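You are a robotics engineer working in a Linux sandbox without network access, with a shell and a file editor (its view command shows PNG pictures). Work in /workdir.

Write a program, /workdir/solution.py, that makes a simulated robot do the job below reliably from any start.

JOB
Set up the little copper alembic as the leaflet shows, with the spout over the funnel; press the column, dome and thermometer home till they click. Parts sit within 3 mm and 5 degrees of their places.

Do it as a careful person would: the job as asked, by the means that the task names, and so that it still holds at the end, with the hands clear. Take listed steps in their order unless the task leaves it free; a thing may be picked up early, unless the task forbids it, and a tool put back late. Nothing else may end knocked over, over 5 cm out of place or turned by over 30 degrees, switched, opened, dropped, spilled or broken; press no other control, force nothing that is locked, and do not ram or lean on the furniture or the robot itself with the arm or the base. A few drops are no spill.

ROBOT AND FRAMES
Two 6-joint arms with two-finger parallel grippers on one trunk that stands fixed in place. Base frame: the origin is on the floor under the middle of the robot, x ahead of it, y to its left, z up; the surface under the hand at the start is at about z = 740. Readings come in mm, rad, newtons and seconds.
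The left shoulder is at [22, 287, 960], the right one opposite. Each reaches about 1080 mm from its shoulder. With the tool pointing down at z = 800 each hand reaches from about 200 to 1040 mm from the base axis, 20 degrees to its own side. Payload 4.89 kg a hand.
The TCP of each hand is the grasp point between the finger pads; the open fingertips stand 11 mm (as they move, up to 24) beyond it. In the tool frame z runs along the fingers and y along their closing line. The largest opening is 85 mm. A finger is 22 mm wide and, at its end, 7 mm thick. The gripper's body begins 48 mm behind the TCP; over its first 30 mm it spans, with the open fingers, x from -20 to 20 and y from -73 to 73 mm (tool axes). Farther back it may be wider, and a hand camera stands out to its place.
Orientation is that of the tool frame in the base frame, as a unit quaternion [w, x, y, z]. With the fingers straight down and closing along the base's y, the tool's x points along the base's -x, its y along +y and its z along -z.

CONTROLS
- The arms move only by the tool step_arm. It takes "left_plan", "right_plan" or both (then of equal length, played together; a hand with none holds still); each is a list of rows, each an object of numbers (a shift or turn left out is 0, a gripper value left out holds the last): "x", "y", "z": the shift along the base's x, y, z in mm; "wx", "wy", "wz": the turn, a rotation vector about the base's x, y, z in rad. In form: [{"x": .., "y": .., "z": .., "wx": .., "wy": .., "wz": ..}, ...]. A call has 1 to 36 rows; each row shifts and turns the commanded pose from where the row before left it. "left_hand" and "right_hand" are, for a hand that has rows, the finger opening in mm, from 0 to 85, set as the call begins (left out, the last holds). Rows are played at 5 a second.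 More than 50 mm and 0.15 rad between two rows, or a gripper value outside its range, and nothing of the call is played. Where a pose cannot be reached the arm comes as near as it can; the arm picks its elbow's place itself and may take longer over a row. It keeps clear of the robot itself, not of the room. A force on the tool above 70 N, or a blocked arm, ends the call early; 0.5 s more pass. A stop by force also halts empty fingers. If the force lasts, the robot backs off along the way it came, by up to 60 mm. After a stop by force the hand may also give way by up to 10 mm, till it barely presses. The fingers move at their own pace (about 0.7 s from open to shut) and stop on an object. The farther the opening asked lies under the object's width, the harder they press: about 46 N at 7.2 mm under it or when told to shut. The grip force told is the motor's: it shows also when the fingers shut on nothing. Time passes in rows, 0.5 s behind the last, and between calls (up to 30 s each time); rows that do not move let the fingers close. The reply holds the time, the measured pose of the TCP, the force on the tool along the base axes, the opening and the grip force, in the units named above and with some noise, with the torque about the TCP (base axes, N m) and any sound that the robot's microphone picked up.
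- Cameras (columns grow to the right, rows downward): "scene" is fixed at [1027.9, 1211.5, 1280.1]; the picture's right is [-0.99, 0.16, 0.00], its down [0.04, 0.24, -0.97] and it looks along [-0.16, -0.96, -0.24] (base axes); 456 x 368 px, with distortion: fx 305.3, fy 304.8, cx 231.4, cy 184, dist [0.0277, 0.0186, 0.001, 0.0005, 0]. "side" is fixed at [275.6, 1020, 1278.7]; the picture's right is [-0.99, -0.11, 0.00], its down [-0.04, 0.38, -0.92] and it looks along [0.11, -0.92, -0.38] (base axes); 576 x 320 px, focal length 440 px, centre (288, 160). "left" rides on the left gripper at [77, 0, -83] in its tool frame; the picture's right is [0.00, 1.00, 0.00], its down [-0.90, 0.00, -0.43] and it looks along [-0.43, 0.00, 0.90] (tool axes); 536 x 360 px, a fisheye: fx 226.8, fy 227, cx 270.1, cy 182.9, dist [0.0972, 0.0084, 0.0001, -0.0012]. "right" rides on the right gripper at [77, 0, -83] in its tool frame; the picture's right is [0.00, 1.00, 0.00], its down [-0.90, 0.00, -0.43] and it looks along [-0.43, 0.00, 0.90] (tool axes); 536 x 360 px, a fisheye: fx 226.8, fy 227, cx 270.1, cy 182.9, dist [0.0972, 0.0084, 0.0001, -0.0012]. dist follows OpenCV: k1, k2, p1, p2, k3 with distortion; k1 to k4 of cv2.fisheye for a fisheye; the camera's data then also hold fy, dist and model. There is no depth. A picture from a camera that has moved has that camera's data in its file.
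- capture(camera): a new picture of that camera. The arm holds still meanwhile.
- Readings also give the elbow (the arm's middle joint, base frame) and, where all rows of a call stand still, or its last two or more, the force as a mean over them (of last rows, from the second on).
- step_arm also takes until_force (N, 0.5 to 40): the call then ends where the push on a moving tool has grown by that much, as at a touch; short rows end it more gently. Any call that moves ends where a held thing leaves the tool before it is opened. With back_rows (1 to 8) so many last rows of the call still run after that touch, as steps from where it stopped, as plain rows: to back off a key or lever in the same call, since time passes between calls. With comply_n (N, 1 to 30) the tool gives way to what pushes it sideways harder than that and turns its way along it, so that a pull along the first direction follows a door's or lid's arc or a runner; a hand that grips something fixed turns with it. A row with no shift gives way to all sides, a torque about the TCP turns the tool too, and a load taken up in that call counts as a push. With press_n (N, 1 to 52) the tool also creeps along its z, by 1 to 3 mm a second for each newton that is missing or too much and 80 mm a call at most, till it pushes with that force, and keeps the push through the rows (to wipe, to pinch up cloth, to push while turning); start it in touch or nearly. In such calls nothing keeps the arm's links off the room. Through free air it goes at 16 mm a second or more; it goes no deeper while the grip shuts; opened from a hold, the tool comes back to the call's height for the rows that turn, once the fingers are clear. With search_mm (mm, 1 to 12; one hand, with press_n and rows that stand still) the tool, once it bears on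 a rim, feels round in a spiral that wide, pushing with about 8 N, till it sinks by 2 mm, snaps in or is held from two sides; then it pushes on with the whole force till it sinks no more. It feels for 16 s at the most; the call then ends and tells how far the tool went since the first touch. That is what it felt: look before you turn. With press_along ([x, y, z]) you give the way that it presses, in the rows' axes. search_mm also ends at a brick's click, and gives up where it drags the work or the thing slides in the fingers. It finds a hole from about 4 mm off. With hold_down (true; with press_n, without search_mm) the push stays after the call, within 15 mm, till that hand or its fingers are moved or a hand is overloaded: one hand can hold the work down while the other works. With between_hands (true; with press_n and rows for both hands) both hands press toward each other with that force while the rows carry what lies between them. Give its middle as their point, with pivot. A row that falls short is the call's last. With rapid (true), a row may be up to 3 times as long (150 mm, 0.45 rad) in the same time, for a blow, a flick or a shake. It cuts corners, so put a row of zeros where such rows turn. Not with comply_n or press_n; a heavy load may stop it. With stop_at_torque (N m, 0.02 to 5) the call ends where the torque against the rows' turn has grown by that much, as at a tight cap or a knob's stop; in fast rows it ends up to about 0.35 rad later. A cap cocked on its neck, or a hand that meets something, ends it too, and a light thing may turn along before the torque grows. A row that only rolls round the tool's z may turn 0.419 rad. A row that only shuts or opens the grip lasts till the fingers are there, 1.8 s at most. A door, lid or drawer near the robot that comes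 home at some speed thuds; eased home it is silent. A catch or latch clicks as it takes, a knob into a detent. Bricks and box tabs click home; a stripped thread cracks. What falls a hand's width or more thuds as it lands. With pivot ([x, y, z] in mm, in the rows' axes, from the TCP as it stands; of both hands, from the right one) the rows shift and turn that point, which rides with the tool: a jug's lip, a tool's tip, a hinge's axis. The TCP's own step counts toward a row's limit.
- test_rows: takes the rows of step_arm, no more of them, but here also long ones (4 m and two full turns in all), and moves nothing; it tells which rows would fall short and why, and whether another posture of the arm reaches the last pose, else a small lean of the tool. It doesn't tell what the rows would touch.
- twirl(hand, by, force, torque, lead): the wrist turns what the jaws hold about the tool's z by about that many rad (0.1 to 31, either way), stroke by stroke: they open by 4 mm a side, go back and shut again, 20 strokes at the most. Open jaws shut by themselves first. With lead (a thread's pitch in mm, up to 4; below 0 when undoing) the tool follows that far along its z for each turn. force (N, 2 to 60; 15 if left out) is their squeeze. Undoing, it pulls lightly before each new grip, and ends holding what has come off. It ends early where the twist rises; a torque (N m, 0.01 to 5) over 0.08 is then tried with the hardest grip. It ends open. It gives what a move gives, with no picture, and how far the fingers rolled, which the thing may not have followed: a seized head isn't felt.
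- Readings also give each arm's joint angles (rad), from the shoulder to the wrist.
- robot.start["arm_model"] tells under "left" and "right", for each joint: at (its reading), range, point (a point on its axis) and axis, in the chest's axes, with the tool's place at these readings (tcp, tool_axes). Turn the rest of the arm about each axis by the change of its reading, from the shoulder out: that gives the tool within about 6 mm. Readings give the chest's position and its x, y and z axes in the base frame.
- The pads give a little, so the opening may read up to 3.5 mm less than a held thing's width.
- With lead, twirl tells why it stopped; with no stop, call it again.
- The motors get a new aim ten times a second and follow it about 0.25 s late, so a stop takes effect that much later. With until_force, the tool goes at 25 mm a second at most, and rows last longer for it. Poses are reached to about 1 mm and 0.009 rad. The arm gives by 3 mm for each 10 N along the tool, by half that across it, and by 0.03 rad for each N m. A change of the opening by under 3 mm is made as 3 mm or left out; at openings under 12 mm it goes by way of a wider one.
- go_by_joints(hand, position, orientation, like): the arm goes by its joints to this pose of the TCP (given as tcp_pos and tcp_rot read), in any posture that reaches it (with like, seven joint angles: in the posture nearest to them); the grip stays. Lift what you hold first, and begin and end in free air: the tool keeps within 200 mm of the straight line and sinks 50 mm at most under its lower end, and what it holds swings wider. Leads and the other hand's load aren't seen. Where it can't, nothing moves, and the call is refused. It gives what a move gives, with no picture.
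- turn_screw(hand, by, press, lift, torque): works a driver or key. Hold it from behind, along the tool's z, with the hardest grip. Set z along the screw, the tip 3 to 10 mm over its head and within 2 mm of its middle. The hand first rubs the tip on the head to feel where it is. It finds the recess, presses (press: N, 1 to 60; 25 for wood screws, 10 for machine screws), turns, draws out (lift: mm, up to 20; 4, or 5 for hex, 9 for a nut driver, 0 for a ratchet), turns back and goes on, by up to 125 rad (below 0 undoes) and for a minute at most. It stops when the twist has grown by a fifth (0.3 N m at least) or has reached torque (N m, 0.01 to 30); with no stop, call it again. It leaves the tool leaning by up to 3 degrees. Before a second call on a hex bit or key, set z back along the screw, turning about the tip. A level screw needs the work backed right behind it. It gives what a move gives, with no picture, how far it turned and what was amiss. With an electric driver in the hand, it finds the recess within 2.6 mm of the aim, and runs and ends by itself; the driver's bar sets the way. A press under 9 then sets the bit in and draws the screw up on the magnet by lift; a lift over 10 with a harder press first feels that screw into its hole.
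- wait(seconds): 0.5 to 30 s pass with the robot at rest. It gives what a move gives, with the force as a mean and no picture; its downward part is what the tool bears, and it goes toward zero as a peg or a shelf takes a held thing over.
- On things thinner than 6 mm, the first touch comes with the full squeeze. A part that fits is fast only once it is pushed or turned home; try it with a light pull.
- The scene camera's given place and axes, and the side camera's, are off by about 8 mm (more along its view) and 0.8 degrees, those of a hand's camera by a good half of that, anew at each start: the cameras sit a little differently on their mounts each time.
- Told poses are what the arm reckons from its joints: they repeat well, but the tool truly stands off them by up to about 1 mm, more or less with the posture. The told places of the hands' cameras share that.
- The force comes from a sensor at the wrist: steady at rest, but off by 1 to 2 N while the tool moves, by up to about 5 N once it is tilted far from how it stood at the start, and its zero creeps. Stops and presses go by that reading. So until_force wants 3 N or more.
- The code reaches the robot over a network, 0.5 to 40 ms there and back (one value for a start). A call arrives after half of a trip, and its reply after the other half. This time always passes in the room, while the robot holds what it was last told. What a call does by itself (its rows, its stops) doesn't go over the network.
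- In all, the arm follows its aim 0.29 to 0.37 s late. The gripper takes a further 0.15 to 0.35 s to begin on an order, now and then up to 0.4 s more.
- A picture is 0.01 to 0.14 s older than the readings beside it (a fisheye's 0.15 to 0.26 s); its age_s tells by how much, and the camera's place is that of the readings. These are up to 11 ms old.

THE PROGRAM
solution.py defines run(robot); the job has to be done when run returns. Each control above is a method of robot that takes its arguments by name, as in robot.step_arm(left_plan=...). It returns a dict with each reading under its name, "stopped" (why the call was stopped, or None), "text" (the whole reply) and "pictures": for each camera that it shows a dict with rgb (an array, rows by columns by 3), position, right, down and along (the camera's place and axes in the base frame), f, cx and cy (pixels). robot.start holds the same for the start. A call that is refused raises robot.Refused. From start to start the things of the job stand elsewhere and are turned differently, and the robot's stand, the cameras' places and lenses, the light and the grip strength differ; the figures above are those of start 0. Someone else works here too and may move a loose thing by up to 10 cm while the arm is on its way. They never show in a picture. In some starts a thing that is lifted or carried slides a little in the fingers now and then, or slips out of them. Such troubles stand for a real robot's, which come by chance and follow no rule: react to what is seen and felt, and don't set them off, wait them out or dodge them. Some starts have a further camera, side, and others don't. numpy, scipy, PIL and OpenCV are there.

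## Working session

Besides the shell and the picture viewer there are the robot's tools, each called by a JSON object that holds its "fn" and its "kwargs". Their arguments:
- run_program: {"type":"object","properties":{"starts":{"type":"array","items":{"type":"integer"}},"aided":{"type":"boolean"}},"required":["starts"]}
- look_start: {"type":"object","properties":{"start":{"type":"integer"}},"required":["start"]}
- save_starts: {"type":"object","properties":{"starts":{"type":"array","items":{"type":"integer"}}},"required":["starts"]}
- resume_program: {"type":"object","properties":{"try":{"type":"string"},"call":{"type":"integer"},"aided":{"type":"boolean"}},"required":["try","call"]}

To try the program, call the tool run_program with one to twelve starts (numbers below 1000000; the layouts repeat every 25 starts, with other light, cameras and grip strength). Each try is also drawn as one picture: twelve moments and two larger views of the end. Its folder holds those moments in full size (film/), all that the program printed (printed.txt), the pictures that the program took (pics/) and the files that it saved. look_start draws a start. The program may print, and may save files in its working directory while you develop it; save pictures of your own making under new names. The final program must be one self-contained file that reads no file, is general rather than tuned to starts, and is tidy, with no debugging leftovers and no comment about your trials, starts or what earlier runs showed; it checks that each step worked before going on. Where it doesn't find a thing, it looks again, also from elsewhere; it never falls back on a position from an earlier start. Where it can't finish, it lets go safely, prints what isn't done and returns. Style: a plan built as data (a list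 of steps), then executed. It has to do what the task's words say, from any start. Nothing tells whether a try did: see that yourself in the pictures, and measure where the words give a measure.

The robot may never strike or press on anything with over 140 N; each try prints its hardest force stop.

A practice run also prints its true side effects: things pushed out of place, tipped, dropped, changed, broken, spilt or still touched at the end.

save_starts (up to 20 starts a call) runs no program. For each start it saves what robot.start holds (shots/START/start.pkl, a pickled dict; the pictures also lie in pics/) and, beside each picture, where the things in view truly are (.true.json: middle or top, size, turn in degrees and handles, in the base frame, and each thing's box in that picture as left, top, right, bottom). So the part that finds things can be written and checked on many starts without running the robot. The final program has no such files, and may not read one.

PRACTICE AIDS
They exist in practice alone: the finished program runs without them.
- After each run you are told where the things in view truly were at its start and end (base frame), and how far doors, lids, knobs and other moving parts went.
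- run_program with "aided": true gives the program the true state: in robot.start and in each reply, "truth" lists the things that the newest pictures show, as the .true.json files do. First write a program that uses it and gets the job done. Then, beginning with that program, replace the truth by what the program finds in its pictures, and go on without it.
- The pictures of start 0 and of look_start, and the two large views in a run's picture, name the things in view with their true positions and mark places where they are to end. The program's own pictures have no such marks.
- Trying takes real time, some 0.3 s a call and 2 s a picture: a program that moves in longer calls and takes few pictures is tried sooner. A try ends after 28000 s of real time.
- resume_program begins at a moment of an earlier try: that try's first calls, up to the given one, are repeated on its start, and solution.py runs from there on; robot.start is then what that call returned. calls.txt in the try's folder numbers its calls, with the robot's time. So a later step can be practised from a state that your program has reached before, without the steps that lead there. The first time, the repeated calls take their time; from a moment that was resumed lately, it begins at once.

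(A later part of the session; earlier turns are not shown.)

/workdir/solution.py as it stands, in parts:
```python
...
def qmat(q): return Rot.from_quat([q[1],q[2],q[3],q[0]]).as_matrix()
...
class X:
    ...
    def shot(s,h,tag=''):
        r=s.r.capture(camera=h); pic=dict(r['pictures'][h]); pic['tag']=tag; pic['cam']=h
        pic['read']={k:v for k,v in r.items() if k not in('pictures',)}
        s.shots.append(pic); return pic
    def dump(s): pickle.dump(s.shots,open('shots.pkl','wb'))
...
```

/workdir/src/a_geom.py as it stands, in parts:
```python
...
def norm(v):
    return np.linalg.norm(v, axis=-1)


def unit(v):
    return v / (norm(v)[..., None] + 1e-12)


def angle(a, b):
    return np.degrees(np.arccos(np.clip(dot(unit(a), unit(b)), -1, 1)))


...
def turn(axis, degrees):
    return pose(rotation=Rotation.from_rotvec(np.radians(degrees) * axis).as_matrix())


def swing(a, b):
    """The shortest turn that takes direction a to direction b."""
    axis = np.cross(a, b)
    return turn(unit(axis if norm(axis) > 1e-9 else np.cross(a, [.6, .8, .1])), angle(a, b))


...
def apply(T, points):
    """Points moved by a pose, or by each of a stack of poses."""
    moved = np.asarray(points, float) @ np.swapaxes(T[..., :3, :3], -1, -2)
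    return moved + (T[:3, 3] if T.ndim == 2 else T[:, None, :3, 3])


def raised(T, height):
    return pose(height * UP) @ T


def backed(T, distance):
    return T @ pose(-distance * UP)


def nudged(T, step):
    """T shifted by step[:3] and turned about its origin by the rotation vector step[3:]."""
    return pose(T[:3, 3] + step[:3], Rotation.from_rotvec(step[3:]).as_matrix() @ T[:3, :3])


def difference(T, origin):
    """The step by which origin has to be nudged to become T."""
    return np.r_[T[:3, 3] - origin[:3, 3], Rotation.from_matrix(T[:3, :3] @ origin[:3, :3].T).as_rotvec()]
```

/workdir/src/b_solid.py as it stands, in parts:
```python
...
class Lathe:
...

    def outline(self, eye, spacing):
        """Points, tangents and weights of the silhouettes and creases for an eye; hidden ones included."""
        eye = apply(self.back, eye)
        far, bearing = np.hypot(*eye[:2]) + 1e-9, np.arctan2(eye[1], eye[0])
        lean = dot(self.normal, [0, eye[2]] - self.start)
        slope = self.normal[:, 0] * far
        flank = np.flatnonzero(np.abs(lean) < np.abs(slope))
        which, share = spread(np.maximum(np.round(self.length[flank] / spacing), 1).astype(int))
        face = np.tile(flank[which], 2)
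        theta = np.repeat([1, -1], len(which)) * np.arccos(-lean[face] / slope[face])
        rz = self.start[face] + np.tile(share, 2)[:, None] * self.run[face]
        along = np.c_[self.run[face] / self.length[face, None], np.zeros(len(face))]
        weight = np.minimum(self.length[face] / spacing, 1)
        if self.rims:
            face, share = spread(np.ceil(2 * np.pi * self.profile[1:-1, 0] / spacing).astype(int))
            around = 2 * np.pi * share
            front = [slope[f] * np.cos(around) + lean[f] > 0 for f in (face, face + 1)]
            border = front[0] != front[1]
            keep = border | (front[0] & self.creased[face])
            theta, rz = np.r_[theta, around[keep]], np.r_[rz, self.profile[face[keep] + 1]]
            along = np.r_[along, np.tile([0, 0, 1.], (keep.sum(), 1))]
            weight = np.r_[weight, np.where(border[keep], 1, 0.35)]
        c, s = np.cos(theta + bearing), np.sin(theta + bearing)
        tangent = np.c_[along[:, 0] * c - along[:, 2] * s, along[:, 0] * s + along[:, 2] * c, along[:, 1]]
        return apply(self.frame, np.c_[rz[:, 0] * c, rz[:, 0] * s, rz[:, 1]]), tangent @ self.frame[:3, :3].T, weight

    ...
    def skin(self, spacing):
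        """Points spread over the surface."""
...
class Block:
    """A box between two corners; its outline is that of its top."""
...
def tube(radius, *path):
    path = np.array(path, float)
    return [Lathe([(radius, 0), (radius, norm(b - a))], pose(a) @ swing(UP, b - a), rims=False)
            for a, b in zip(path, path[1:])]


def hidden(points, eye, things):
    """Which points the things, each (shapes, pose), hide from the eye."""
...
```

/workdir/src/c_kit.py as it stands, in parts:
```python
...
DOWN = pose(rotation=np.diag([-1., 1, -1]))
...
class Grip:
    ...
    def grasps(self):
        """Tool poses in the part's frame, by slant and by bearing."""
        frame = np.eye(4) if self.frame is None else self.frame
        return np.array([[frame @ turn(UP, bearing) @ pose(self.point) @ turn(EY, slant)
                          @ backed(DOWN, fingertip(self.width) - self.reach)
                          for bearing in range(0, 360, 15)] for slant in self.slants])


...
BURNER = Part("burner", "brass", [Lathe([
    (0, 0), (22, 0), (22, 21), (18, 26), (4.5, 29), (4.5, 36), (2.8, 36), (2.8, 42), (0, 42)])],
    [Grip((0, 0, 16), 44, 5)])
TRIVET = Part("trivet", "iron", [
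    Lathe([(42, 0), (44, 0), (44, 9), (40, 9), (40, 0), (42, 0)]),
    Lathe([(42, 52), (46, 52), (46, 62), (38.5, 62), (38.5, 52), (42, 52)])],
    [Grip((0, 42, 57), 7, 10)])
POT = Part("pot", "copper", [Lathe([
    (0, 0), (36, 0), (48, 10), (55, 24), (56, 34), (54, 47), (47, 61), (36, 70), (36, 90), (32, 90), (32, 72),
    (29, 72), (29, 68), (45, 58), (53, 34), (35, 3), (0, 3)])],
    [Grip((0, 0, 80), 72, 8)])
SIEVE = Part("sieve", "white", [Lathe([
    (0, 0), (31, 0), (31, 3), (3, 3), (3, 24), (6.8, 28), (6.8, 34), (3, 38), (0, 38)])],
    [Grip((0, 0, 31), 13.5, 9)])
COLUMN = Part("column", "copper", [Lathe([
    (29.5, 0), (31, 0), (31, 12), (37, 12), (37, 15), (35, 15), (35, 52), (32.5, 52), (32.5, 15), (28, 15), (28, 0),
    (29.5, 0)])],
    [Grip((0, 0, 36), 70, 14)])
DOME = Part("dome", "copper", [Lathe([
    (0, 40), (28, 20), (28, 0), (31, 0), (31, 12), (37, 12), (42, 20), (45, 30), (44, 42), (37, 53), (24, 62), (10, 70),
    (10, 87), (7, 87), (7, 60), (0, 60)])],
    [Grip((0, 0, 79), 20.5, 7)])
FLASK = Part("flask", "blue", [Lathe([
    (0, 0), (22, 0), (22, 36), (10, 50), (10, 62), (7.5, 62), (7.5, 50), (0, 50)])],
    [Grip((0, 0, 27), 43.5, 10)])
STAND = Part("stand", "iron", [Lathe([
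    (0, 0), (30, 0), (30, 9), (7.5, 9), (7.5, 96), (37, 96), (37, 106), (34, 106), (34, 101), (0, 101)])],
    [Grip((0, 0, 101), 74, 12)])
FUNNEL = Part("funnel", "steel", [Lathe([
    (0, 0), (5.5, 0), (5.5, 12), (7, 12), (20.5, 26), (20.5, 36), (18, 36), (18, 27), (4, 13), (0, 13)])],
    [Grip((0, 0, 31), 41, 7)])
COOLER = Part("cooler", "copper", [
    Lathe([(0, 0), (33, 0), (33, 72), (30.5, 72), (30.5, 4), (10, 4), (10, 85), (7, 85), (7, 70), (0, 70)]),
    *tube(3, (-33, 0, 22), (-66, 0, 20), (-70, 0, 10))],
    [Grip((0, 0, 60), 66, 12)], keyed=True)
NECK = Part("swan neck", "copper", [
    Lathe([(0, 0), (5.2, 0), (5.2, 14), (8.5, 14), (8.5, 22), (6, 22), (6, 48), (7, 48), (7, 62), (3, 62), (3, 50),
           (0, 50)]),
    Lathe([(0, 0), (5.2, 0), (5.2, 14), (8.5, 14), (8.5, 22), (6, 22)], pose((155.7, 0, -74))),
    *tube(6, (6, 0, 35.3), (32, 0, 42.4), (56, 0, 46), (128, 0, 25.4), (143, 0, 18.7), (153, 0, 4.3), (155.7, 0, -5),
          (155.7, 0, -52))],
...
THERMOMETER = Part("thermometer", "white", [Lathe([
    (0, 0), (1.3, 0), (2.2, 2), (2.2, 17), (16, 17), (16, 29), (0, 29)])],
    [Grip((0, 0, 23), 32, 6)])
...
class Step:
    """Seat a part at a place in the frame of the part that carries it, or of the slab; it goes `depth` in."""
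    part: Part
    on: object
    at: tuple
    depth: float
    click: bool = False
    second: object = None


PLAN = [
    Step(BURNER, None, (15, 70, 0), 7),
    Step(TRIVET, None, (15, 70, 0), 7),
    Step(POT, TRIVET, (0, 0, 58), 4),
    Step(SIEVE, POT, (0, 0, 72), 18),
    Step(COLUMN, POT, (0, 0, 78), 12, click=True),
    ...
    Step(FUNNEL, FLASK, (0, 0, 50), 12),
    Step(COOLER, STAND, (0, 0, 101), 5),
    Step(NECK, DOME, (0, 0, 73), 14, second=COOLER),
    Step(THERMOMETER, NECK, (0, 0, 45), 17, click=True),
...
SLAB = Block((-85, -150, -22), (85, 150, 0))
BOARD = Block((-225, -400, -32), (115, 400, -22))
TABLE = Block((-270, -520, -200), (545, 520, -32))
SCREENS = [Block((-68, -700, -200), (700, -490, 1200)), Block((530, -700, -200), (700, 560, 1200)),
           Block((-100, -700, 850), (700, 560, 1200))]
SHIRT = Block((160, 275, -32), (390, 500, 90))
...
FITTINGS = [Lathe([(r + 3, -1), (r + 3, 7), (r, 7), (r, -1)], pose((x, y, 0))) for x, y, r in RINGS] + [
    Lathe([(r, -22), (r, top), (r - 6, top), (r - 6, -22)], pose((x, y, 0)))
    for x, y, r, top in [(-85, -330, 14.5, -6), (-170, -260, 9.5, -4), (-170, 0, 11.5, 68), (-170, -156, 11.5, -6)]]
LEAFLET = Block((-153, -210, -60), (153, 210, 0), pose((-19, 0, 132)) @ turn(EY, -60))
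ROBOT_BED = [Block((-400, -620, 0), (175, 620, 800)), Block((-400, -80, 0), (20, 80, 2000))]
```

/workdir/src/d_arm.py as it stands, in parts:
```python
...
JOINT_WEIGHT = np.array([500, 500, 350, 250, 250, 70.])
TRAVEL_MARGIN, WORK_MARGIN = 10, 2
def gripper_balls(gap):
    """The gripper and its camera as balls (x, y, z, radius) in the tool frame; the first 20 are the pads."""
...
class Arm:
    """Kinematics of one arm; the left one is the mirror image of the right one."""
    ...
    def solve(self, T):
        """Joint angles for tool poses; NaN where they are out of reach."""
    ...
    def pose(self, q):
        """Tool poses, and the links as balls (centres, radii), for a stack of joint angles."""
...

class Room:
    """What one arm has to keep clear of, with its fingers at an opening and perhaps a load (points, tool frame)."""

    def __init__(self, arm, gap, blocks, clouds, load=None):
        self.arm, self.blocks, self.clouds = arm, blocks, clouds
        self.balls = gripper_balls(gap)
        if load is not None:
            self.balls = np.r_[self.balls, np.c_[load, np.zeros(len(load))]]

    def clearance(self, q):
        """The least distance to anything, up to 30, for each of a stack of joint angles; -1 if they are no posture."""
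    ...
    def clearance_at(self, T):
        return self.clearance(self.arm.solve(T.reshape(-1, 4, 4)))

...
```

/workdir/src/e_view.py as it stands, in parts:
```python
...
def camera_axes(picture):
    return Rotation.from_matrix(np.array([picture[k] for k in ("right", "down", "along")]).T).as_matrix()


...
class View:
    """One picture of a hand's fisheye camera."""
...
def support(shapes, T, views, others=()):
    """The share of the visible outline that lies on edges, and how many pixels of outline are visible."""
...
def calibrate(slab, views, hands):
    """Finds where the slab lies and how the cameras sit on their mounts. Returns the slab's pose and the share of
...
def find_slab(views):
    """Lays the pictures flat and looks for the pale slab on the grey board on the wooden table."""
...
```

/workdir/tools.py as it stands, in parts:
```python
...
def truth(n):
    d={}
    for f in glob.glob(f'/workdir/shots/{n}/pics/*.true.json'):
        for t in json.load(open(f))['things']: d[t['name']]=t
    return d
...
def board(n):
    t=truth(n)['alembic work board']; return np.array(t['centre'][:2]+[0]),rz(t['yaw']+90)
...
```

```bash
cd /workdir; python3 - <<'E'
s=open('src/c_kit.py').read()
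s=s.replace("*tube(3, (-33, 0, 22), (-66, 0, 20), (-70, 0, 10))","*tube(3, (33, 0, 22), (66, 0, 20), (70, 0, 10))")
s=s.replace("second: object = None","toward: object = None").replace("second=COOLER","toward=COOLER").replace("Step(COOLER, STAND, (0, 0, 101), 5)","Step(COOLER, STAND, (0, 0, 101), 5, toward=FUNNEL)")
open('src/c_kit.py','w').write(s)
E
cat > src/g_hand.py <<'E'


# ---------------------------------------------------------------- driving a hand


class Trouble(Exception):
    """Something went wrong that a fresh look and another attempt may mend."""


class Hand:
    """One arm with its gripper and camera. `aim` is the commanded pose, `tool` the measured one."""

    def __init__(self, robot, side):
        self.robot, self.side, self.arm = robot, side, Arm(side)
        self.read(robot.start)
        picture = robot.start["pictures"][side]
        self.lever = camera_axes(picture).T @ (picture["position"] - self.tool[:3, 3])
        self.camera = inv(self.tool) @ pose(picture["position"], camera_axes(picture))
        self.aim, self.mount = self.tool, np.eye(4)
        self.part = self.grip = self.held = None

    def read(self, reply):
        turned = Rotation.from_quat(np.roll(reply[self.side + "_tcp_rot"], -1))
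        self.tool = pose(reply[self.side + "_tcp_pos"], turned.as_matrix())
        self.gap, self.squeeze = reply[self.side + "_finger_gap"], reply[self.side + "_gripper_force"]
        self.force, self.text = np.array(reply[self.side + "_wrist_force"]), reply["text"]

    @property
    def posture(self):
        return self.arm.solve(self.aim)

    def play(self, poses, gap=None, **options):
        """One call through the poses. Returns why it was stopped, if it was."""
        rows = [dict(zip(("x", "y", "z", "wx", "wy", "wz"), difference(b, a).tolist()))
                for a, b in zip([self.aim, *poses], poses)]
        if gap is not None:
            options[self.side + "_hand"] = float(gap)
        reply = self.robot.step_arm(**{self.side + "_plan": rows}, **options)
        self.read(reply)
        self.aim = self.tool if reply["stopped"] or "press_n" in options else poses[-1]
        if self.part and ("left the tool" in str(reply["stopped"]) or self.gap < self.grip.width - 4.5):
            raise Trouble(f"the {self.part.name} slipped out of the fingers")
        return reply["stopped"]

    def follow(self, path, stride, gap=None):
        """Runs gently along a path, a function of 0..1, with at most about `stride` mm in a row."""
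        coarse = path(np.linspace(0, 1, 9))
        steps = np.array([difference(b, a) for a, b in zip(coarse, coarse[1:])])
        rows = int(13 * max(norm(steps[:, :3]).max(), 340 * norm(steps[:, 3:]).max()) / stride) + 2
        calls = rows // 33 + 1
        for k in range(calls):
            ease = (1 - np.cos(np.linspace(0, np.pi, rows // calls + 2)[1:])) / 2
            poses = path((k + ease) / calls)
            stopped = self.play([*poses, poses[-1]], gap)
            if stopped:
                raise Trouble(f"the {self.side} arm was stopped: {stopped}")
        lag = difference(self.tool, self.aim)
        self.aim = self.tool if norm(lag[:3]) > 1.5 else nudged(self.aim, 0.4 * lag)

    def swing_to(self, posture, gap=None):
        start = self.posture
        self.follow(lambda t: self.arm.pose(start + t[:, None] * (posture - start))[0], 34 if self.part else 46, gap)

    def slide_to(self, T, stride=16, gap=None):
        start, step = self.aim, difference(T, self.aim)
        self.follow(lambda t: np.array([nudged(start, share * step) for share in t]), stride, gap)

    def set_gap(self, gap):
        self.play([self.aim] * 6, gap)

    def let_go(self):
        grip, self.part = self.grip, None
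        self.set_gap(grip.opening)

    def picture(self):
        return View(self.robot.capture(camera=self.side)["pictures"][self.side], self)
E
cat > src/h_job.py <<'E'


# ---------------------------------------------------------------- doing the job

STANDOFF, HOVER = 70, 55
SIGHT = unit(np.array([-0.3, 0, 0.95]))
VIEW_TURNS = np.array([turn(UP, heading) @ turn(EY, lean) @ DOWN
                       for heading in range(-180, 180, 20) for lean in (-32, -15, 0, 17)])
LEAFLET_ZONE = Block((150, -520, -32), (545, 100, 240))
PARTS_ZONE = Block((-270, -520, -32), (545, 520, 118))


class Job:
    def __init__(self, robot):
        self.robot = robot
        self.hands = [Hand(robot, "left"), Hand(robot, "right")]
        self.slab = self.leaflet = None
        self.places = {}
        self.surveyed = False

    # ---- moving about

    def things(self, but=None):
        return [(part.shapes, T) for part, T in self.places.items() if part is not but] + [(FITTINGS[4:], self.slab)]

    def room(self, hand, gap, places, load=None):
        zones = [SLAB, BOARD, TABLE, SHIRT, *SCREENS] + ([] if self.surveyed else [PARTS_ZONE])
        blocks = [block.at(self.slab) for block in zones] + ROBOT_BED
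        blocks.append(LEAFLET_ZONE.at(self.slab) if self.leaflet is None else LEAFLET.at(self.leaflet))
        skins = [apply(T, part.skin) for part, T in places.items()] + [apply(self.slab, FITTINGS_SKIN)]
        other = self.hands[hand is self.hands[0]]
        posture = other.posture if other is self.busy is hand else other.arm.home
        return Room(hand.arm, gap, blocks, [(cKDTree(np.concatenate(skins)), 0), (other_arm(other, posture), 85)], load)
E
python3 - <<'E'
s=open('/workdir/src/b_solid.py').read()
s=s.replace('''    def outline(self, eye, spacing):
        (x0, y0, _)''','''    def at(self, T):
        return Block(self.low, self.high, T @ self.frame)

    def outline(self, eye, spacing):
        (x0, y0, _)''')
open('/workdir/src/b_solid.py','w').write(s)
s=open('/workdir/src/d_arm.py').read()
s=s.replace('''

class Room:''','''
    def cloud(self, q):
        """The whole arm in one posture, as points within 85 mm of which it lies."""
        T, links, _ = self.pose(q[None])
        return cKDTree(np.r_[links[0], apply(T[0], gripper_balls(85)[:, :3] * [1, 0.5, 1])]), 85


class Room:''')
open('/workdir/src/d_arm.py','w').write(s)
s=open('/workdir/src/c_kit.py').read()
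s=s.replace("LEAFLET = Block","FITTINGS_SKIN = np.concatenate([shape.skin(4) for shape in FITTINGS])\nLEAFLET = Block")
open('/workdir/src/c_kit.py','w').write(s)
E
cat > src/h_job.py <<'E'


# ---------------------------------------------------------------- doing the job

STANDOFF, HOVER = 70, 55
SIGHT = unit(np.array([-0.3, 0, 0.95]))
VIEW_TURNS = np.array([turn(UP, heading) @ turn(EY, lean) @ DOWN
                       for heading in range(-180, 180, 20) for lean in (-32, -15, 0, 17)])
LEAFLET_ZONE = Block((150, -520, -32), (545, 100, 240))
PARTS_ZONE = Block((-270, -520, -32), (545, 520, 118))


@dataclass
class Carry:
    """One way to take a part to a goal: the tool's pose where it picks it and where it places it."""
    cost: float
    hand: Hand
    grip: Grip
    pick: np.ndarray
    place: np.ndarray


class Job:
    def __init__(self, robot):
        self.robot = robot
        self.hands = [Hand(robot, "left"), Hand(robot, "right")]
        self.slab = self.leaflet = None
        self.places = {}
        self.surveyed = False

    # ---- moving about

    def other(self, hand):
        return self.hands[hand is self.hands[0]]

    def things(self, but=None):
        """What may stand in the way of a look at a part."""
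        return [(part.shapes, T) for part, T in self.places.items() if part is not but] + [(FITTINGS[4:], self.slab)]

    def room(self, hand, gap, places, load=None, other_posture=None):
        zones = [SLAB, BOARD, TABLE, SHIRT, *SCREENS] + ([] if self.surveyed else [PARTS_ZONE])
        blocks = [block.at(self.slab) for block in zones] + ROBOT_BED
        blocks.append(LEAFLET_ZONE.at(self.slab) if self.leaflet is None else LEAFLET.at(self.leaflet))
        skins = [apply(T, part.skin) for part, T in places.items()] + [apply(self.slab, FITTINGS_SKIN)]
        other = self.other(hand).arm
        clouds = [(cKDTree(np.concatenate(skins)), 0), other.cloud(other.home if other_posture is None else other_posture)]
        return Room(hand.arm, gap, blocks, clouds, load)

    def travel(self, hand, posture, gap=None):
        """Takes a hand, with its load, round everything to a posture."""
        load = apply(hand.held, hand.part.hull) if hand.part else None
        room = self.room(hand, max(hand.gap, gap or 0), self.places, load, self.other(hand).posture)
        route = room.route(hand.posture, posture)
        if route is None:
            raise Trouble(f"the {hand.side} arm has no free way")
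        for stop in route[1:]:
            hand.swing_to(stop, gap)

    def park(self, hand):
        if norm((hand.posture - hand.arm.home) * JOINT_WEIGHT) > 20:
            self.travel(hand, hand.arm.home)

    def look(self, hand, point, distance, count, at=None):
        """Pictures of a point from so many different sides, as far as the hand gets there."""
        self.park(self.other(hand))
        tools = np.concatenate([VIEW_TURNS] * 2)
        sights, far = tools[:, :3, :3] @ SIGHT, np.repeat([1, 1.35], len(VIEW_TURNS))
        eyes = point - distance * far[:, None] * sights
        tools[:, :3, 3] = eyes - tools[:, :3, :3] @ hand.camera[:3, 3]
        postures = hand.arm.solve(tools)
        free = np.flatnonzero(self.room(hand, 85, self.places).clearance(postures) > 2 * TRAVEL_MARGIN)
        probes, things = point + 18 * np.r_[np.eye(3)[:2], -np.eye(3)[:2], [UP]], self.things(at)
        merit = np.array([-12. * hidden(probes, eyes[k], things).sum() - 45 * (far[k] - 1) for k in free])
        views, novelty = [], np.full(len(free), 55.)
        while len(views) < count and np.isfinite(merit).any():
            pick = np.argmax(merit + novelty - norm((postures[free] - hand.posture) * JOINT_WEIGHT) / 45)
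            k, merit[pick] = free[pick], -np.inf
            self.travel(hand, postures[k], 85)
            views.append(hand.picture())
            novelty = np.minimum(novelty, 0.8 * angle(sights[free], sights[k])
                                 + 0.15 * angle(tools[free, :3, 0], tools[k, :3, 0]))
        return views

    # ---- finding things

    def survey(self):
        """Finds the slab, calibrates both cameras on it and finds all loose things."""
        self.slab = find_slab([View(self.robot.start["pictures"][hand.side], hand) for hand in self.hands])
        views = []
        for hand, side in zip(self.hands, (1, -1)):
            self.park(self.other(hand))
            views += self.look(hand, apply(self.slab, (0, 0, 0)), 260, 4)
            views += self.look(hand, apply(self.slab, (-60, 270 * side, 0)), 330, 3)
        self.slab, _ = calibrate(self.slab, views, self.hands)
        self.find_all(views)
        self.surveyed = True

    def measure(self, part, views):
        """Fits a part to fresh pictures; tells whether it is still about where it was."""
        others = self.things(part)
        T = fit(part.shapes, self.places[part], views, others)
        share, _ = support(part.shapes, T, views, others)
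        self.places[part] = T
        return share > 0.3

    # ---- choosing how to hold a part

    def grasp_costs(self, hand, part, grip, T, lean_limit):
        """What speaks against each grasp of a grip with the part at T; infinite where the hand has no room."""
        tools = (T @ grip.grasps).reshape(-1, 4, 4)
        lean = angle(tools[:, :3, 2], -UP)
        rest = {p: place for p, place in self.places.items() if p is not part}
        wide, shut = self.room(hand, grip.opening, {**rest, part: T}), self.room(hand, grip.width, rest)
        slack = np.where(lean < lean_limit, 8., -1)
        for room, poses, margin in [
                (wide, tools, WORK_MARGIN), (shut, tools, WORK_MARGIN), (wide, backed(tools, STANDOFF), TRAVEL_MARGIN),
                (shut, raised(tools, HOVER), TRAVEL_MARGIN), (shut, raised(tools, HOVER / 2), WORK_MARGIN),
                (wide, backed(tools, STANDOFF / 4), WORK_MARGIN), (wide, backed(tools, STANDOFF / 2), WORK_MARGIN)]:
            left = slack > 0
            slack[left] = np.minimum(slack[left], room.clearance_at(poses[left]) - margin)
        cost = np.where(slack > 0, (lean / 15) ** 2 + 0.8 * (8 - slack), np.inf)
        shape = grip.grasps.shape[:2]
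        return cost.reshape(shape), tools.reshape(*shape, 4, 4), hand.arm.solve(tools).reshape(*shape, 6)

    def best_carry(self, part, start, goal, hands):
        best = None
        for hand, grip in itertools.product(hands, part.grips):
            pick_cost, picks, pick_postures = self.grasp_costs(hand, part, grip, start, 65)
            if np.isinf(pick_cost).all():
                continue
            place_cost, places, place_postures = self.grasp_costs(hand, part, grip, goal, 100)
            way = norm((pick_postures[:, :, None] - place_postures[:, None]) * JOINT_WEIGHT)
            stretch = np.maximum(1.3 - pick_postures[..., 2], 0) * 8 + abs(pick_postures[..., 5]) / 3
            cost = (pick_cost + stretch)[:, :, None] + place_cost[:, None] + way / 200 + grip.dislike
            if part.keyed:
                cost[:, ~np.eye(cost.shape[1], dtype=bool)] = np.inf
            cost = np.nan_to_num(cost, nan=np.inf, posinf=np.inf)
            slant, a, b = np.unravel_index(cost.argmin(), cost.shape)
            if cost.min() < (best.cost if best else np.inf):
                best = Carry(cost.min(), hand, grip, picks[slant, a], places[slant, b])
        return best

    def goal(self, step):
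        """Where the part of a step belongs, going by what carries it."""
        position = apply(self.places[step.on] if step.on else self.slab, step.at)
        if not step.toward:
            return pose(position)
        return pose(position) @ swing(EX, (self.places[step.toward][:3, 3] - position) * [1, 1, 0])

    # ---- the steps

    def pick(self, part, goal):
        """Takes the part up. Returns the hand, and the tool pose that brings the part to the goal."""
        carry = self.best_carry(part, self.places[part], goal, self.hands)
        if not carry:
            raise Trouble(f"no hand can take the {part.name} to its place")
        hand = carry.hand
        views = self.look(hand, apply(self.places[part], part.middle), 200, 2, part)
        if not self.measure(part, views):
            raise Trouble(f"the {part.name} is no longer where it was")
        carry = self.best_carry(part, self.places[part], goal, [hand])
        grasp = inv(self.places[part]) @ carry.pick
        self.travel(hand, hand.arm.solve(backed(carry.pick, STANDOFF)), carry.grip.opening)
        views.append(hand.picture())
        before = self.places[part]
        self.measure(part, views)
        spin = np.eye(4) if part.keyed else swing(EX, (inv(self.places[part]) @ before)[:3, 0] * [1, 1, 0])
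        target = self.places[part] @ spin @ grasp
        hand.slide_to(backed(target, 25))
        hand.slide_to(target, 8)
        hand.set_gap(max(carry.grip.width - 14, 0))
        hand.part, hand.grip, hand.held = part, carry.grip, inv(hand.tool) @ self.places.pop(part) @ spin
        hand.slide_to(raised(hand.aim, HOVER), 10)
        return hand, carry.place

    def seat_pose(self, hand, goal):
        """The tool pose near the present one that has the held part at the goal."""
        if not hand.part.keyed:
            now = hand.tool @ hand.held
            goal = pose(goal[:3, 3], (swing(now[:3, 2], goal[:3, 2]) @ now)[:3, :3])
        return goal @ inv(hand.held)

    def do(self, step):
        goal = self.goal(step)
        hand, place = self.pick(step.part, goal)
        self.travel(hand, hand.arm.solve(raised(place, HOVER)))
        self.seat(hand, step, goal)
        self.places[step.part] = hand.tool @ hand.held
        hand.let_go()
        hand.slide_to(backed(hand.aim, STANDOFF), 12)
        views = self.look(hand, apply(self.places[step.part], step.part.middle), 200, 3, step.part)
        self.measure(step.part, views)


def run(robot):
    job = Job(robot)
    job.survey()
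    for step in PLAN:
        job.do(step)
    for hand in job.hands:
        job.park(hand)
E
cat > hooks.py <<'E'


# ================================================================ development hooks
import pickle, time, traceback
np.set_printoptions(precision=1,suppress=True,linewidth=200)
LOG=dict(views=[],truth={}); JOB=[None]; NOW=dict(tag='',clock=0,calls=0)
NAMES={'spirit burner':BURNER,'iron trivet':TRIVET,'still pot':POT,'herb sieve':SIEVE,'still column':COLUMN,'onion dome':DOME,'little flask':FLASK,'cooler stand':STAND,'little funnel':FUNNEL,'coil cooler':COOLER,'swan neck':NECK,'still thermometer':THERMOMETER}
def say(*a): print(f"[{NOW['calls']} {NOW['clock']:.0f}s cpu{time.process_time():.0f}]",*a)
def brief(T):
    j=JOB[0]; L=inv(j.slab)@T; return f"{L[:3,3]} tilt {angle(L[:3,2],UP):.1f} hd {np.degrees(np.arctan2(L[1,0],L[0,0])):.1f}"
def extra(text):
    return [l for l in text.split('chest axes')[-1].split('\n')[1:] if l.strip() and not l.startswith('stops so far')]
class Spy:
    def __init__(s,r): s.r=r; s.start=r.start; s.Refused=r.Refused; s.note(r.start)
    def note(s,reply):
        for t in reply.get('truth') or []: LOG['truth'][t['name']]=t
        NOW['clock']=reply.get('clock',NOW['clock'])
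    def step_arm(s,**k):
        NOW['calls']+=1; r=s.r.step_arm(**k); s.note(r); e=[l[:230] for l in extra(r['text']) if 'mean' not in l]
        if e: say('   robot:',e)
        return r
    def capture(s,camera):
        NOW['calls']+=1; r=s.r.capture(camera=camera); s.note(r); j=JOB[0]; h=j.hands[camera=='right']; p=dict(r['pictures'][camera])
        LOG['views'].append(dict(pic=p,side=camera,tool=h.tool,gap=h.gap,tag=NOW['tag'],call=NOW['calls'],truth=r.get('truth'),places={k.name:v for k,v in j.places.items()},held=(h.part.name,h.held) if h.part else None))
        return r
def wrap(name,show=None):
    f=getattr(Job,name)
    def g(self,*a,**k):
        old=NOW['tag']; NOW['tag']=old+'/'+name+''.join(':'+(x.part if isinstance(x,Step) else x).name for x in a if isinstance(x,(Step,Part)))
        try: r=f(self,*a,**k)
        finally: NOW['tag']=old
        if show: show(self,r,*a)
        return r
    setattr(Job,name,g)
_init=Job.__init__
def init(self,robot): JOB[0]=self; _init(self,robot)
Job.__init__=init
_run=run
def run(robot):
    try: _run(Spy(robot))
    except Exception: traceback.print_exc(); print(traceback.format_exc())
    j=JOB[0]; LOG.update(slab=j.slab,leaflet=j.leaflet,hands={h.side:dict(mount=h.mount,lever=h.lever) for h in j.hands},places={k.name:v for k,v in j.places.items()})
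    pickle.dump(LOG,open('log.pkl','wb')); say('end')
E
cat > e7.py <<'E'
def truth_pose(part,t):
    c=np.array(t['centre'],float); h=np.ptp(part.skin[:,2])
    if part is NECK: return pose(c)@turn(UP,t['yaw'])@pose((-78.5,0,6.5))
    if part is COOLER: return pose(c)@turn(UP,t['yaw']-90)@pose((-20.5,0,-42.5))
    return pose(c-[0,0,h/2])
def find_all(self,views):
    for name,part in NAMES.items(): self.places[part]=truth_pose(part,LOG['truth'][name])
    t=LOG['truth']['alembic leaflet']; self.leaflet=pose(t['centre'][:2]+[740])@turn(UP,t['yaw']+90)
    say('slab',self.slab[:3,3],[difference(h.mount,np.eye(4))*[1,1,1,57,57,57] for h in self.hands])
    for part in NAMES.values(): self.measure(part,views)
Job.find_all=find_all
def seat(self,hand,step,goal):
    hand.picture()
    T=self.seat_pose(hand,goal); z=lambda: round((hand.tool@hand.held)[2,3]-goal[2,3],1)
    hand.slide_to(raised(T,step.depth+14)); hand.slide_to(raised(T,step.depth+14)); hand.picture()
    say('  over',z(),(hand.tool-T)[:2,3],hand.force)
    for k in range(2):
        A=hand.aim
        if hand.play([raised(A,-h) for h in range(1,31)],until_force=4): break
    say('  touch',z(),(hand.tool-T)[:2,3],hand.force)
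    if z()>5:
        hand.play([hand.aim]*6,press_n=10,search_mm=4,press_along=[0,0,-1]); say('  search',z(),(hand.tool-T)[:2,3],hand.force)
    for f in ((8,16,24,32,40,48) if step.click else (8,)):
        hand.play([hand.aim]*8,press_n=f,press_along=[0,0,-1]); say('  press',f,z(),(hand.tool-T)[:2,3],hand.force)
        if 'click' in hand.text: break
    hand.picture()
Job.seat=seat
def showm(self,r,part,views):
    t=[LOG['truth'][n] for n in NAMES if NAMES[n] is part][0]; T=self.places[part]
    say(' measure',part.name,brief(T),np.round(support(part.shapes,T,views,self.things(part)),2),'err',(T-truth_pose(part,t))[:3,3],'true',t['foot_top_z'],t['tilt'])
wrap('measure',showm); wrap('do'); wrap('pick'); wrap('seat'); wrap('survey')
wrap('best_carry',lambda self,r,part,*a: r and say(' carry',part.name,r.hand.side,round(r.cost,1),'lean',angle(r.pick[:3,2],-UP).round(),angle(r.place[:3,2],-UP).round()))
E
cat > build.sh <<'E'
#!/bin/sh
# build.sh [extra files]: the program, with development files behind it
cd /workdir; cat src/*.py "$@" > solution.py
E
chmod +x build.sh; ./build.sh hooks.py e7.py
cat > tmp/dry.py <<'E'
import sys; sys.path.insert(0,'/workdir')
import solution as S, tools, numpy as np, os
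from solution import *
os.chdir('/workdir/tmp')
def dry(n):
    s=tools.load(n); s['truth']=list({**tools.truth(n%25),**tools.truth(n)}.values()); o,R=tools.board(n)
    for t in s['truth']: t.setdefault('tilt',0)
    class Rb:
        start=s; Refused=RuntimeError; rows=0
        def capture(self,camera):
            h=S.JOB[0].hands[camera=='right']; C=h.tool@h.camera
            return {'pictures':{camera:dict(s['pictures'][camera],position=C[:3,3],right=C[:3,0],down=C[:3,1],along=C[:3,2])}}
        def step_arm(self,**k):
            for h in('left','right'):
                assert len(k.get(h+'_plan',[]))<=36
                for r in k.get(h+'_plan',[]):
                    d=np.array([r.get(a,0) for a in ('x','y','z','wx','wy','wz')]); assert norm(d[:3])<=50 and norm(d[3:])<=.15,d
                    s[h+'_tcp_pos']=np.array(s[h+'_tcp_pos'])+d[:3]; s['clock']+=.2
                    M=Rotation.from_rotvec(d[3:]).as_matrix()@tools.qmat(s[h+'_tcp_rot']); s[h+'_tcp_rot']=np.roll(Rotation.from_matrix(M).as_quat(),1)
                if h+'_hand' in k: s[h+'_finger_gap']=k[h+'_hand']+(14 if k[h+'_hand']<s[h+'_finger_gap'] and len(k[h+'_plan'])==6 else 0)
            s['text']='chest axes'; return s
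    S.calibrate=lambda *a:(pose(o+R@[55,0,0]+[0,0,772],R),1); S.fit=lambda sh,T,*a,**k:T; S.support=lambda *a:(1,100)
    S.Job.seat=lambda self,hand,step,goal: hand.slide_to(self.seat_pose(hand,goal))
    S.run(Rb())
dry(int(sys.argv[1]))
E
time python3 tmp/dry.py 0 | grep -v measure
```

```text
[35 102s cpu3] slab [525. -50. 772.] [array([0., 0., 0., 0., 0., 0.]), array([0., 0., 0., 0., 0., 0.])]
[35 102s cpu4]  carry burner left 5.6 lean 0.0 0.0
[42 123s cpu5]  carry burner left 5.6 lean 0.0 0.0
[59 162s cpu8]  carry trivet left 2.5 lean 0.0 0.0
[64 174s cpu9]  carry trivet left 2.5 lean 0.0 0.0
[80 206s cpu10]  carry pot left 6.5 lean 0.0 0.0
[85 216s cpu11]  carry pot left 6.5 lean 0.0 0.0
[102 252s cpu13]  carry sieve right 2.1 lean 0.0 0.0
[108 272s cpu14]  carry sieve right 2.1 lean 0.0 0.0
[126 311s cpu15]  carry column right 5.0 lean 0.0 0.0
[130 319s cpu16]  carry column right 5.0 lean 0.0 0.0
[148 357s cpu18]  carry dome right 1.3 lean 0.0 0.0
[152 366s cpu18]  carry dome right 1.3 lean 0.0 0.0
[170 404s cpu20]  carry flask right 2.2 lean 0.0 0.0
[175 418s cpu21]  carry flask right 2.2 lean 0.0 0.0
[191 450s cpu23]  carry stand right 7.8 lean 0.0 0.0
[195 460s cpu24]  carry stand right 7.8 lean 0.0 0.0
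[211 491s cpu26]  carry funnel right 1.1 lean 0.0 0.0
[215 500s cpu27]  carry funnel right 1.1 lean 0.0 0.0
[233 542s cpu29]  carry cooler right 4.2 lean 15.0 15.0
[237 551s cpu30]  carry cooler right 4.2 lean 15.0 15.0
[254 588s cpu31]  carry swan neck left 1.6 lean 0.0 0.0
[261 609s cpu32]  carry swan neck left 1.6 lean 0.0 0.0
[277 643s cpu33]  carry thermometer right 3.6 lean 0.0 0.0
[283 664s cpu34]  carry thermometer right 3.6 lean 0.0 0.0
[303 714s cpu34] end
real	0m34.262s
user	0m34.138s
sys	0m0.105s
```

{"fn": "run_program", "kwargs": {"starts": [0], "aided": true}}

```text
start 0: the program ran to its end; ended at 565 s after 195 calls; force stops 0; side effects: none; picture: runs/008_start0/film.png
truly, at the start (base frame, mm): spirit burner middle [664.0, 76.0, 761.0], turned 149.0 degrees; iron trivet middle [391.0, 320.0, 781.0], turned 126.0 degrees; still pot middle [612.0, 206.0, 795.0], turned -87.0 degrees; herb sieve middle [352.0, 41.0, 769.0], turned 8.0 degrees; cooler stand middle [580.0, -275.0, 803.0], turned -90.0 degrees; coil cooler middle [522.0, -378.0, 792.0], turned -112.0 degrees; little flask middle [411.0, -444.0, 781.0], turned -123.0 degrees; little funnel middle [436.0, -274.0, 768.0], turned 117.0 degrees; swan neck middle [355.0, -128.0, 819.0], turned -90.0 degrees; still column middle [485.0, 165.0, 776.0], turned -90.0 degrees; onion dome middle [365.0, 157.0, 793.0], turned -90.0 degrees; still thermometer middle [334.0, -273.0, 764.0], turned -46.0 degrees; stone slab middle [525.0, -50.0, 764.0], turned -90.0 degrees; alembic work board middle [470.0, -50.0, 790.0], turned -90.0 degrees; alembic leaflet middle [819.0, -211.0, 873.0], turned -96.0 degrees; little blue t-shirt middle [786.0, 333.0, 775.0], its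 own corners (two of the hem, then the upper outer ends) [[711.0, 335.0, 742.0], [777.0, 340.0, 741.0], [839.0, 242.0, 741.0], [728.0, 416.0, 741.0]], the middle of its top edge [876.0, 310.0, 742.0], 21% lying open
truly, at the end (base frame, mm): spirit burner middle [540.0, 20.0, 793.0], turned 148.0 degrees; iron trivet middle [541.0, 20.0, 803.0], turned 126.0 degrees; still pot middle [541.0, 21.0, 872.0], turned -87.0 degrees; herb sieve middle [541.0, 20.0, 914.0], turned -36.0 degrees; cooler stand middle [580.0, -275.0, 803.0], turned -90.0 degrees; coil cooler middle [522.0, -378.0, 792.0], turned -112.0 degrees; little flask middle [411.0, -444.0, 781.0], turned -123.0 degrees; little funnel middle [436.0, -274.0, 768.0], turned 117.0 degrees; swan neck middle [355.0, -128.0, 819.0], turned -90.0 degrees; still column middle [541.0, 21.0, 931.0], turned -139.0 degrees; onion dome middle [364.0, 157.0, 793.0], turned -90.0 degrees; still thermometer middle [334.0, -273.0, 764.0], turned -46.0 degrees; alembic work board middle [470.0, -50.0, 790.0], turned -90.0 degrees; stone slab middle [525.0, -50.0, 764.0], turned -90.0 degrees
5.8] tilt 0.4 hd -0.3 [   0.6 1164.8] err [ 0.3  1.1 -3.8] true [750.0, 837.0] 0
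[195 565s cpu46]    robot: ['stopped in row 9 (right hand): the held thing left the tool; the commanded pose is now the measured one']
Traceback (most recent call last):
  File "solution.py", line 981, in run
    try: _run(Spy(robot))
         ~~~~^^^^^^^^^^^^
  File "solution.py", line 939, in run
    job.do(step)
    ~~~~~~^^^^^^
  File "solution.py", line 971, in g
    try: r=f(self,*a,**k)
           ~^^^^^^^^^^^^^
  File "solution.py", line 925, in do
    hand, place = self.pick(step.part, goal)
                  ~~~~~~~~~^^^^^^^^^^^^^^^^^
  File "solution.py", line 971, in g
    try: r=f(self,*a,**k)
           ~^^^^^^^^^^^^^
  File "solution.py", line 913, in pick
    hand.slide_to(raised(hand.aim, HOVER), 10)
    ~~~~~~~~~~~~~^^^^^^^^^^^^^^^^^^^^^^^^^^^^^
  File "solution.py", line 730, in slide_to
    self.follow(lambda t: np.array([nudged(start, share * step) for share in t]), stride, gap)
    ~~~~~~~~~~~^^^^^^^^^^^^^^^^^^^^^^^^^^^^^^^^^^^^^^^^^^^^^^^^^^^^^^^^^^^^^^^^^^^^^^^^^^^^^^^
  File "solution.py", line 718, in follow
    stopped = self.play([*poses, poses[-1]], gap)
  File "solution.py", line 706, in play
    raise Trouble(f"the {self.part.name} slipped out of the fingers")
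<run_path>.Trouble: the dome slipped out of the fingers
Traceback (most recent call last):
  File "solution.py", line 981, in run
    try: _run(Spy(robot))
         ~~~~^^^^^^^^^^^^
  File "solution.py", line 939, in run
    job.do(step)
    ~~~~~~^^^^^^
  File "solution.py", line 971, in g
    try: r=f(self,*a,**k)
           ~^^^^^^^^^^^^^
  File "solution.py", line 925, in do
    hand, place = self.pick(step.part, goal)
                  ~~~~~~~~~^^^^^^^^^^^^^^^^^
  File "solution.py", line 971, in g
    try: r=f(self,*a,**k)
           ~^^^^^^^^^^^^^
  File "solution.py", line 913, in pick
    hand.slide_to(raised(hand.aim, HOVER), 10)
    ~~~~~~~~~~~~~^^^^^^^^^^^^^^^^^^^^^^^^^^^^^
  File "solution.py", line 730, in slide_to
    self.follow(lambda t: np.array([nudged(start, share * step) for share in t]), stride, gap)
    ~~~~~~~~~~~^^^^^^^^^^^^^^^^^^^^^^^^^^^^^^^^^^^^^^^^^^^^^^^^^^^^^^^^^^^^^^^^^^^^^^^^^^^^^^^
  File "solution.py", line 718, in follow
    stopped = self.play([*poses, poses[-1]], gap)
  File "solution.py", line 706, in play
    raise Trouble(f"the {self.part.name} slipped out of the fingers")
<run_path>.Trouble: the dome slipped out of the fingers

[195 565s cpu46] end
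```

```bash
cd /workdir; cut -c1-200 runs/008_start0/printed.txt | head -90
```

```text
[35 118s cpu5] slab [525.8 -49.4 771.6] [array([-3.9,  2.5,  3.5, -0.1, -0.1,  0.2]), array([-1.4, -2.5, -3.2, -0.1,  0.3,  0.4])]
[35 118s cpu6]  measure burner [139.3 126.  -31.1] tilt 1.0 hd -0.0 [   0.7 1443.6] err [1.1 0.6 0.5] true [740.0, 782.0] 0
[35 118s cpu7]  measure trivet [-134.1  369.7  -20.8] tilt 0.5 hd -0.1 [   0.6 2912. ] err [0.7 0.3 0.8] true [750.0, 812.0] 0
[35 118s cpu8]  measure pot [ 87.  255.3 -22.6] tilt 0.5 hd 0.0 [   0.6 3557.6] err [ 0.8 -0.1 -1. ] true [750.0, 840.0] 0
[35 118s cpu9]  measure sieve [-173.5   91.1  -22. ] tilt 2.4 hd 0.0 [   0.7 1681.1] err [ 0.3  0.6 -0.4] true [750.0, 788.0] 0
[35 118s cpu11]  measure column [-39.8 215.4 -21.9] tilt 0.4 hd -0.1 [   0.7 3758.9] err [ 1.   1.  -0.3] true [750.0, 802.0] 0
[35 118s cpu12]  measure dome [-159.8  207.3  -23.7] tilt 1.0 hd -0.0 [   0.6 1826.5] err [ 1.   0.9 -1.7] true [750.0, 837.0] 0
[35 118s cpu13]  measure flask [-114.4 -395.   -21.5] tilt 0.9 hd 0.0 [   0.7 1220.1] err [ 0.4 -0.4  0.1] true [750.0, 812.0] 0
[35 118s cpu14]  measure stand [  55.  -225.6  -22.1] tilt 0.1 hd -0.0 [   0.7 3361.5] err [ 0.8 -0.  -0.5] true [750.0, 856.0] 0
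[35 118s cpu15]  measure funnel [ -88.6 -222.7  -22.6] tilt 3.2 hd -0.0 [   0.6 1630. ] err [ 1.2  1.9 -1.1] true [750.0, 786.0] 0
[35 118s cpu16]  measure cooler [  16.5 -337.2  -23.2] tilt 0.7 hd 156.4 [   0.6 2580.4] err [ 1.3 -1.  -1.1] true [750.0, 835.0] 0
[35 118s cpu18]  measure swan neck [-169.6    0.2   54.7] tilt 0.7 hd -90.2 [   0.6 4199.6] err [1.2 0.3 0.8] true [752.0, 887.0] 0
[35 118s cpu19]  measure thermometer [-191.4 -224.   -22.4] tilt 1.1 hd 0.1 [  0.6 538.3] err [ 0.4 -0.4 -0.3] true [750.0, 779.0] 0
[35 118s cpu20]  carry burner left 5.5 lean 1.0 0.0
[42 160s cpu21]  measure burner [139.3 125.9 -30.5] tilt 1.6 hd -0.0 [  0.7 494.9] err [1.  0.5 1.1] true [740.0, 782.0] 0
[42 160s cpu21]  carry burner left 5.5 lean 2.0 0.0
[44 166s cpu22]  measure burner [139.2 125.7 -30.9] tilt 1.9 hd -0.0 [  0.7 782.6] err [1.  0.3 0.7] true [740.0, 782.0] 0
[53 183s cpu22]   over 21.4 [-0.3  0.1] [ 0.2 -0.3  0. ]
[54 188s cpu22]    robot: ["stopped in row 23 (left hand): the force on the tool changed by as much as was asked; the commanded pose now lies on the row's line, as far along as the tool got"]
[54 188s cpu22]   touch 1.9 [-0.2 -0.4] [ 0.7 -0.2  1.8]
[55 190s cpu22]   press 8 1.8 [-0.2 -0.5] [-0.5  0.7  6. ]
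[65 218s cpu23]  measure burner [14.2 70.1  1.1] tilt 0.6 hd -0.3 [  0.6 793.1] err [-0.1  0.7  0.7] true [772.0, 814.0] 0
[65 218s cpu24]  carry trivet left 2.5 lean 1.0 0.0
[70 234s cpu25]  measure trivet [-134.4  369.8  -21.2] tilt 0.3 hd -0.3 [   0.6 2420.9] err [0.4 0.4 0.4] true [750.0, 812.0] 0
[70 234s cpu26]  carry trivet left 2.5 lean 0.0 0.0
[72 238s cpu27]  measure trivet [-134.3  369.9  -21.3] tilt 0.3 hd -0.5 [   0.6 3468.5] err [0.5 0.5 0.3] true [750.0, 812.0] 0
[81 258s cpu27]   over 20.8 [ 0.1 -0.4] [ 0.  -0.1 -0.1]
[82 263s cpu27]    robot: ["stopped in row 24 (left hand): the force on the tool changed by as much as was asked; the commanded pose now lies on the row's line, as far along as the tool got"]
[82 263s cpu27]   touch 1.1 [-0.3 -0.1] [-0.1 -0.2  1. ]
[83 265s cpu27]   press 8 1.0 [-0.2 -0.1] [-1.3  0.8  6. ]
[93 294s cpu28]  measure trivet [15.5 70.   0.6] tilt 0.3 hd -0.2 [   0.5 3379.6] err [0.2 0.6 0.2] true [772.0, 834.0] 0
[93 294s cpu30]  carry pot left 6.5 lean 0.0 0.0
[98 308s cpu30]  measure pot [ 86.9 255.9 -23.2] tilt 0.3 hd 0.4 [   0.5 1728.3] err [ 0.7  0.4 -1.6] true [750.0, 840.0] 0
[98 308s cpu31]  carry pot left 6.5 lean 0.0 0.0
[100 312s cpu32]  measure pot [ 87.1 256.  -23.2] tilt 0.4 hd 0.7 [   0.5 2506.7] err [ 0.9  0.6 -1.6] true [750.0, 840.0] 0
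[109 330s cpu32]   over 18.1 [-0.1 -0.7] [-0.3  0.5 -2. ]
[110 336s cpu32]    robot: ["stopped in row 27 (left hand): the force on the tool changed by as much as was asked; the commanded pose now lies on the row's line, as far along as the tool got"]
[110 336s cpu32]   touch -4.8 [-0.2  0. ] [ 0.3  0.2 -1.4]
[111 338s cpu32]   press 8 -4.9 [-0.2 -0.1] [-1.2  1.5  4.7]
[121 366s cpu33]  measure pot [15.3 69.8 53.9] tilt 0.4 hd 0.3 [   0.6 2426.9] err [ 1.1  0.4 -1.5] true [827.0, 917.0] 0
[121 366s cpu35]  carry sieve right 2.3 lean 2.0 0.0
[127 391s cpu35]  measure sieve [-172.7   91.1  -21.5] tilt 2.4 hd 0.1 [  0.7 625.2] err [1.1 0.6 0. ] true [750.0, 788.0] 0
[127 391s cpu36]  carry sieve right 2.3 lean 2.0 0.0
[129 395s cpu36]  measure sieve [-172.6   90.9  -22. ] tilt 1.7 hd 0.0 [  0.6 974.8] err [ 1.2  0.5 -0.4] true [750.0, 788.0] 0
[139 415s cpu36]   over 32.3 [ 0.2 -0.3] [-0.1  0.5 -0.2]
[141 424s cpu36]    robot: ["stopped in row 9 (right hand): the force on the tool changed by as much as was asked; the commanded pose now lies on the row's line, as far along as the tool got"]
[141 424s cpu36]   touch -3.9 [ 0.3 -0.2] [-0.4  0.1  0.7]
[142 426s cpu36]   press 8 -4.2 [ 0.4 -0.2] [-1.7 -1.4  6.5]
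[152 455s cpu37]  measure sieve [ 15.5  69.4 122.9] tilt 0.3 hd -44.8 [  0.6 643.5] err [ 1.3  0.  -0.5] true [895.0, 933.0] 0
[152 455s cpu39]  carry column right 5.0 lean 0.0 0.0
[156 467s cpu40]  measure column [-40.3 214.9 -21.5] tilt 0.1 hd -0.0 [   0.7 1442.2] err [0.5 0.5 0.1] true [750.0, 802.0] 0
[156 467s cpu41]  carry column right 5.0 lean 0.0 0.0
[158 471s cpu41]  measure column [-40.3 215.  -21.4] tilt 0.3 hd -0.0 [   0.7 2217.4] err [0.5 0.6 0.2] true [750.0, 802.0] 0
[168 491s cpu42]   over 25.3 [-0.1  0.3] [ 0.4  0.4 -0.3]
[169 497s cpu42]    robot: ["stopped in row 27 (right hand): the force on the tool changed by as much as was asked; the commanded pose now lies on the row's line, as far along as the tool got"]
[169 497s cpu42]   touch 3.3 [0.  0.1] [0.2 0.1 0.9]
[170 499s cpu42]   press 8 3.2 [0.3 0.3] [-0.1  0.2  6.9]
[171 501s cpu42]   press 16 3.1 [ 0.7 -0. ] [-1.1  0.5 15.1]
[172 504s cpu42]   press 24 3.1 [0.6 0.2] [-0.6 -0.2 23.3]
[173 506s cpu42]   press 32 -3.9 [0.6 0.4] [-0.7 -0.1 24.5]
[174 508s cpu42]    robot: ['heard: snap']
[174 508s cpu42]   press 40 -5.4 [0.3 0.2] [-3.3 -2.  38.4]
[175 510s cpu42]   press 48 -5.4 [0.4 0.2] [-4.8 -3.4 46.6]
[185 540s cpu43]  measure column [ 15.7  70.7 132.4] tilt 0.6 hd -45.2 [   0.6 2158.8] err [ 0.5  0.3 -1. ] true [905.0, 957.0] 0
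[185 540s cpu44]  carry dome right 1.3 lean 1.0 0.0
[189 552s cpu45]  measure dome [-160.6  207.3  -25.6] tilt 0.5 hd -0.2 [  0.6 790.3] err [ 0.2  0.9 -3.6] true [750.0, 837.0] 0
[189 552s cpu45]  carry dome right 1.3 lean 1.0 0.0
[191 555s cpu46]  measure dome [-160.5  207.6  -25.8] tilt 0.4 hd -0.3 [   0.6 1164.8] err [ 0.3  1.1 -3.8] true [750.0, 837.0] 0
[195 565s cpu46]    robot: ['stopped in row 9 (right hand): the held thing left the tool; the commanded pose is now the measured one']
Traceback (most recent call last):
  File "solution.py", line 981, in run
    try: _run(Spy(robot))
         ~~~~^^^^^^^^^^^^
  File "solution.py", line 939, in run
    job.do(step)
    ~~~~~~^^^^^^
  File "solution.py", line 971, in g
    try: r=f(self,*a,**k)
           ~^^^^^^^^^^^^^
  File "solution.py", line 925, in do
    hand, place = self.pick(step.part, goal)
                  ~~~~~~~~~^^^^^^^^^^^^^^^^^
  File "solution.py", line 971, in g
    try: r=f(self,*a,**k)
           ~^^^^^^^^^^^^^
  File "solution.py", line 913, in pick
    hand.slide_to(raised(hand.aim, HOVER), 10)
    ~~~~~~~~~~~~~^^^^^^^^^^^^^^^^^^^^^^^^^^^^^
  File "solution.py", line 730, in slide_to
    self.follow(lambda t: np.array([nudged(start, share * step) for share in t]), stride, gap)
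```

```bash
cd /workdir; tail -6 runs/008_start0/calls.txt | cut -c1-420; ls runs/008_start0 runs/008_start0/film
```

```text
190 555.4 s step_arm
191 555.4 s capture
192 558.0 s step_arm
193 560.4 s step_arm
194 563.0 s step_arm
195 565.1 s step_arm
runs/008_start0:
calls.txt
film
film.png
log.pkl
pics
printed.txt
solution.py

runs/008_start0/film:
00_0s.png
01_31s.png
02_52s.png
03_80s.png
04_108s.png
05_160s.png
06_190s.png
07_248s.png
08_299s.png
09_384s.png
10_455s.png
11_565s.png
```

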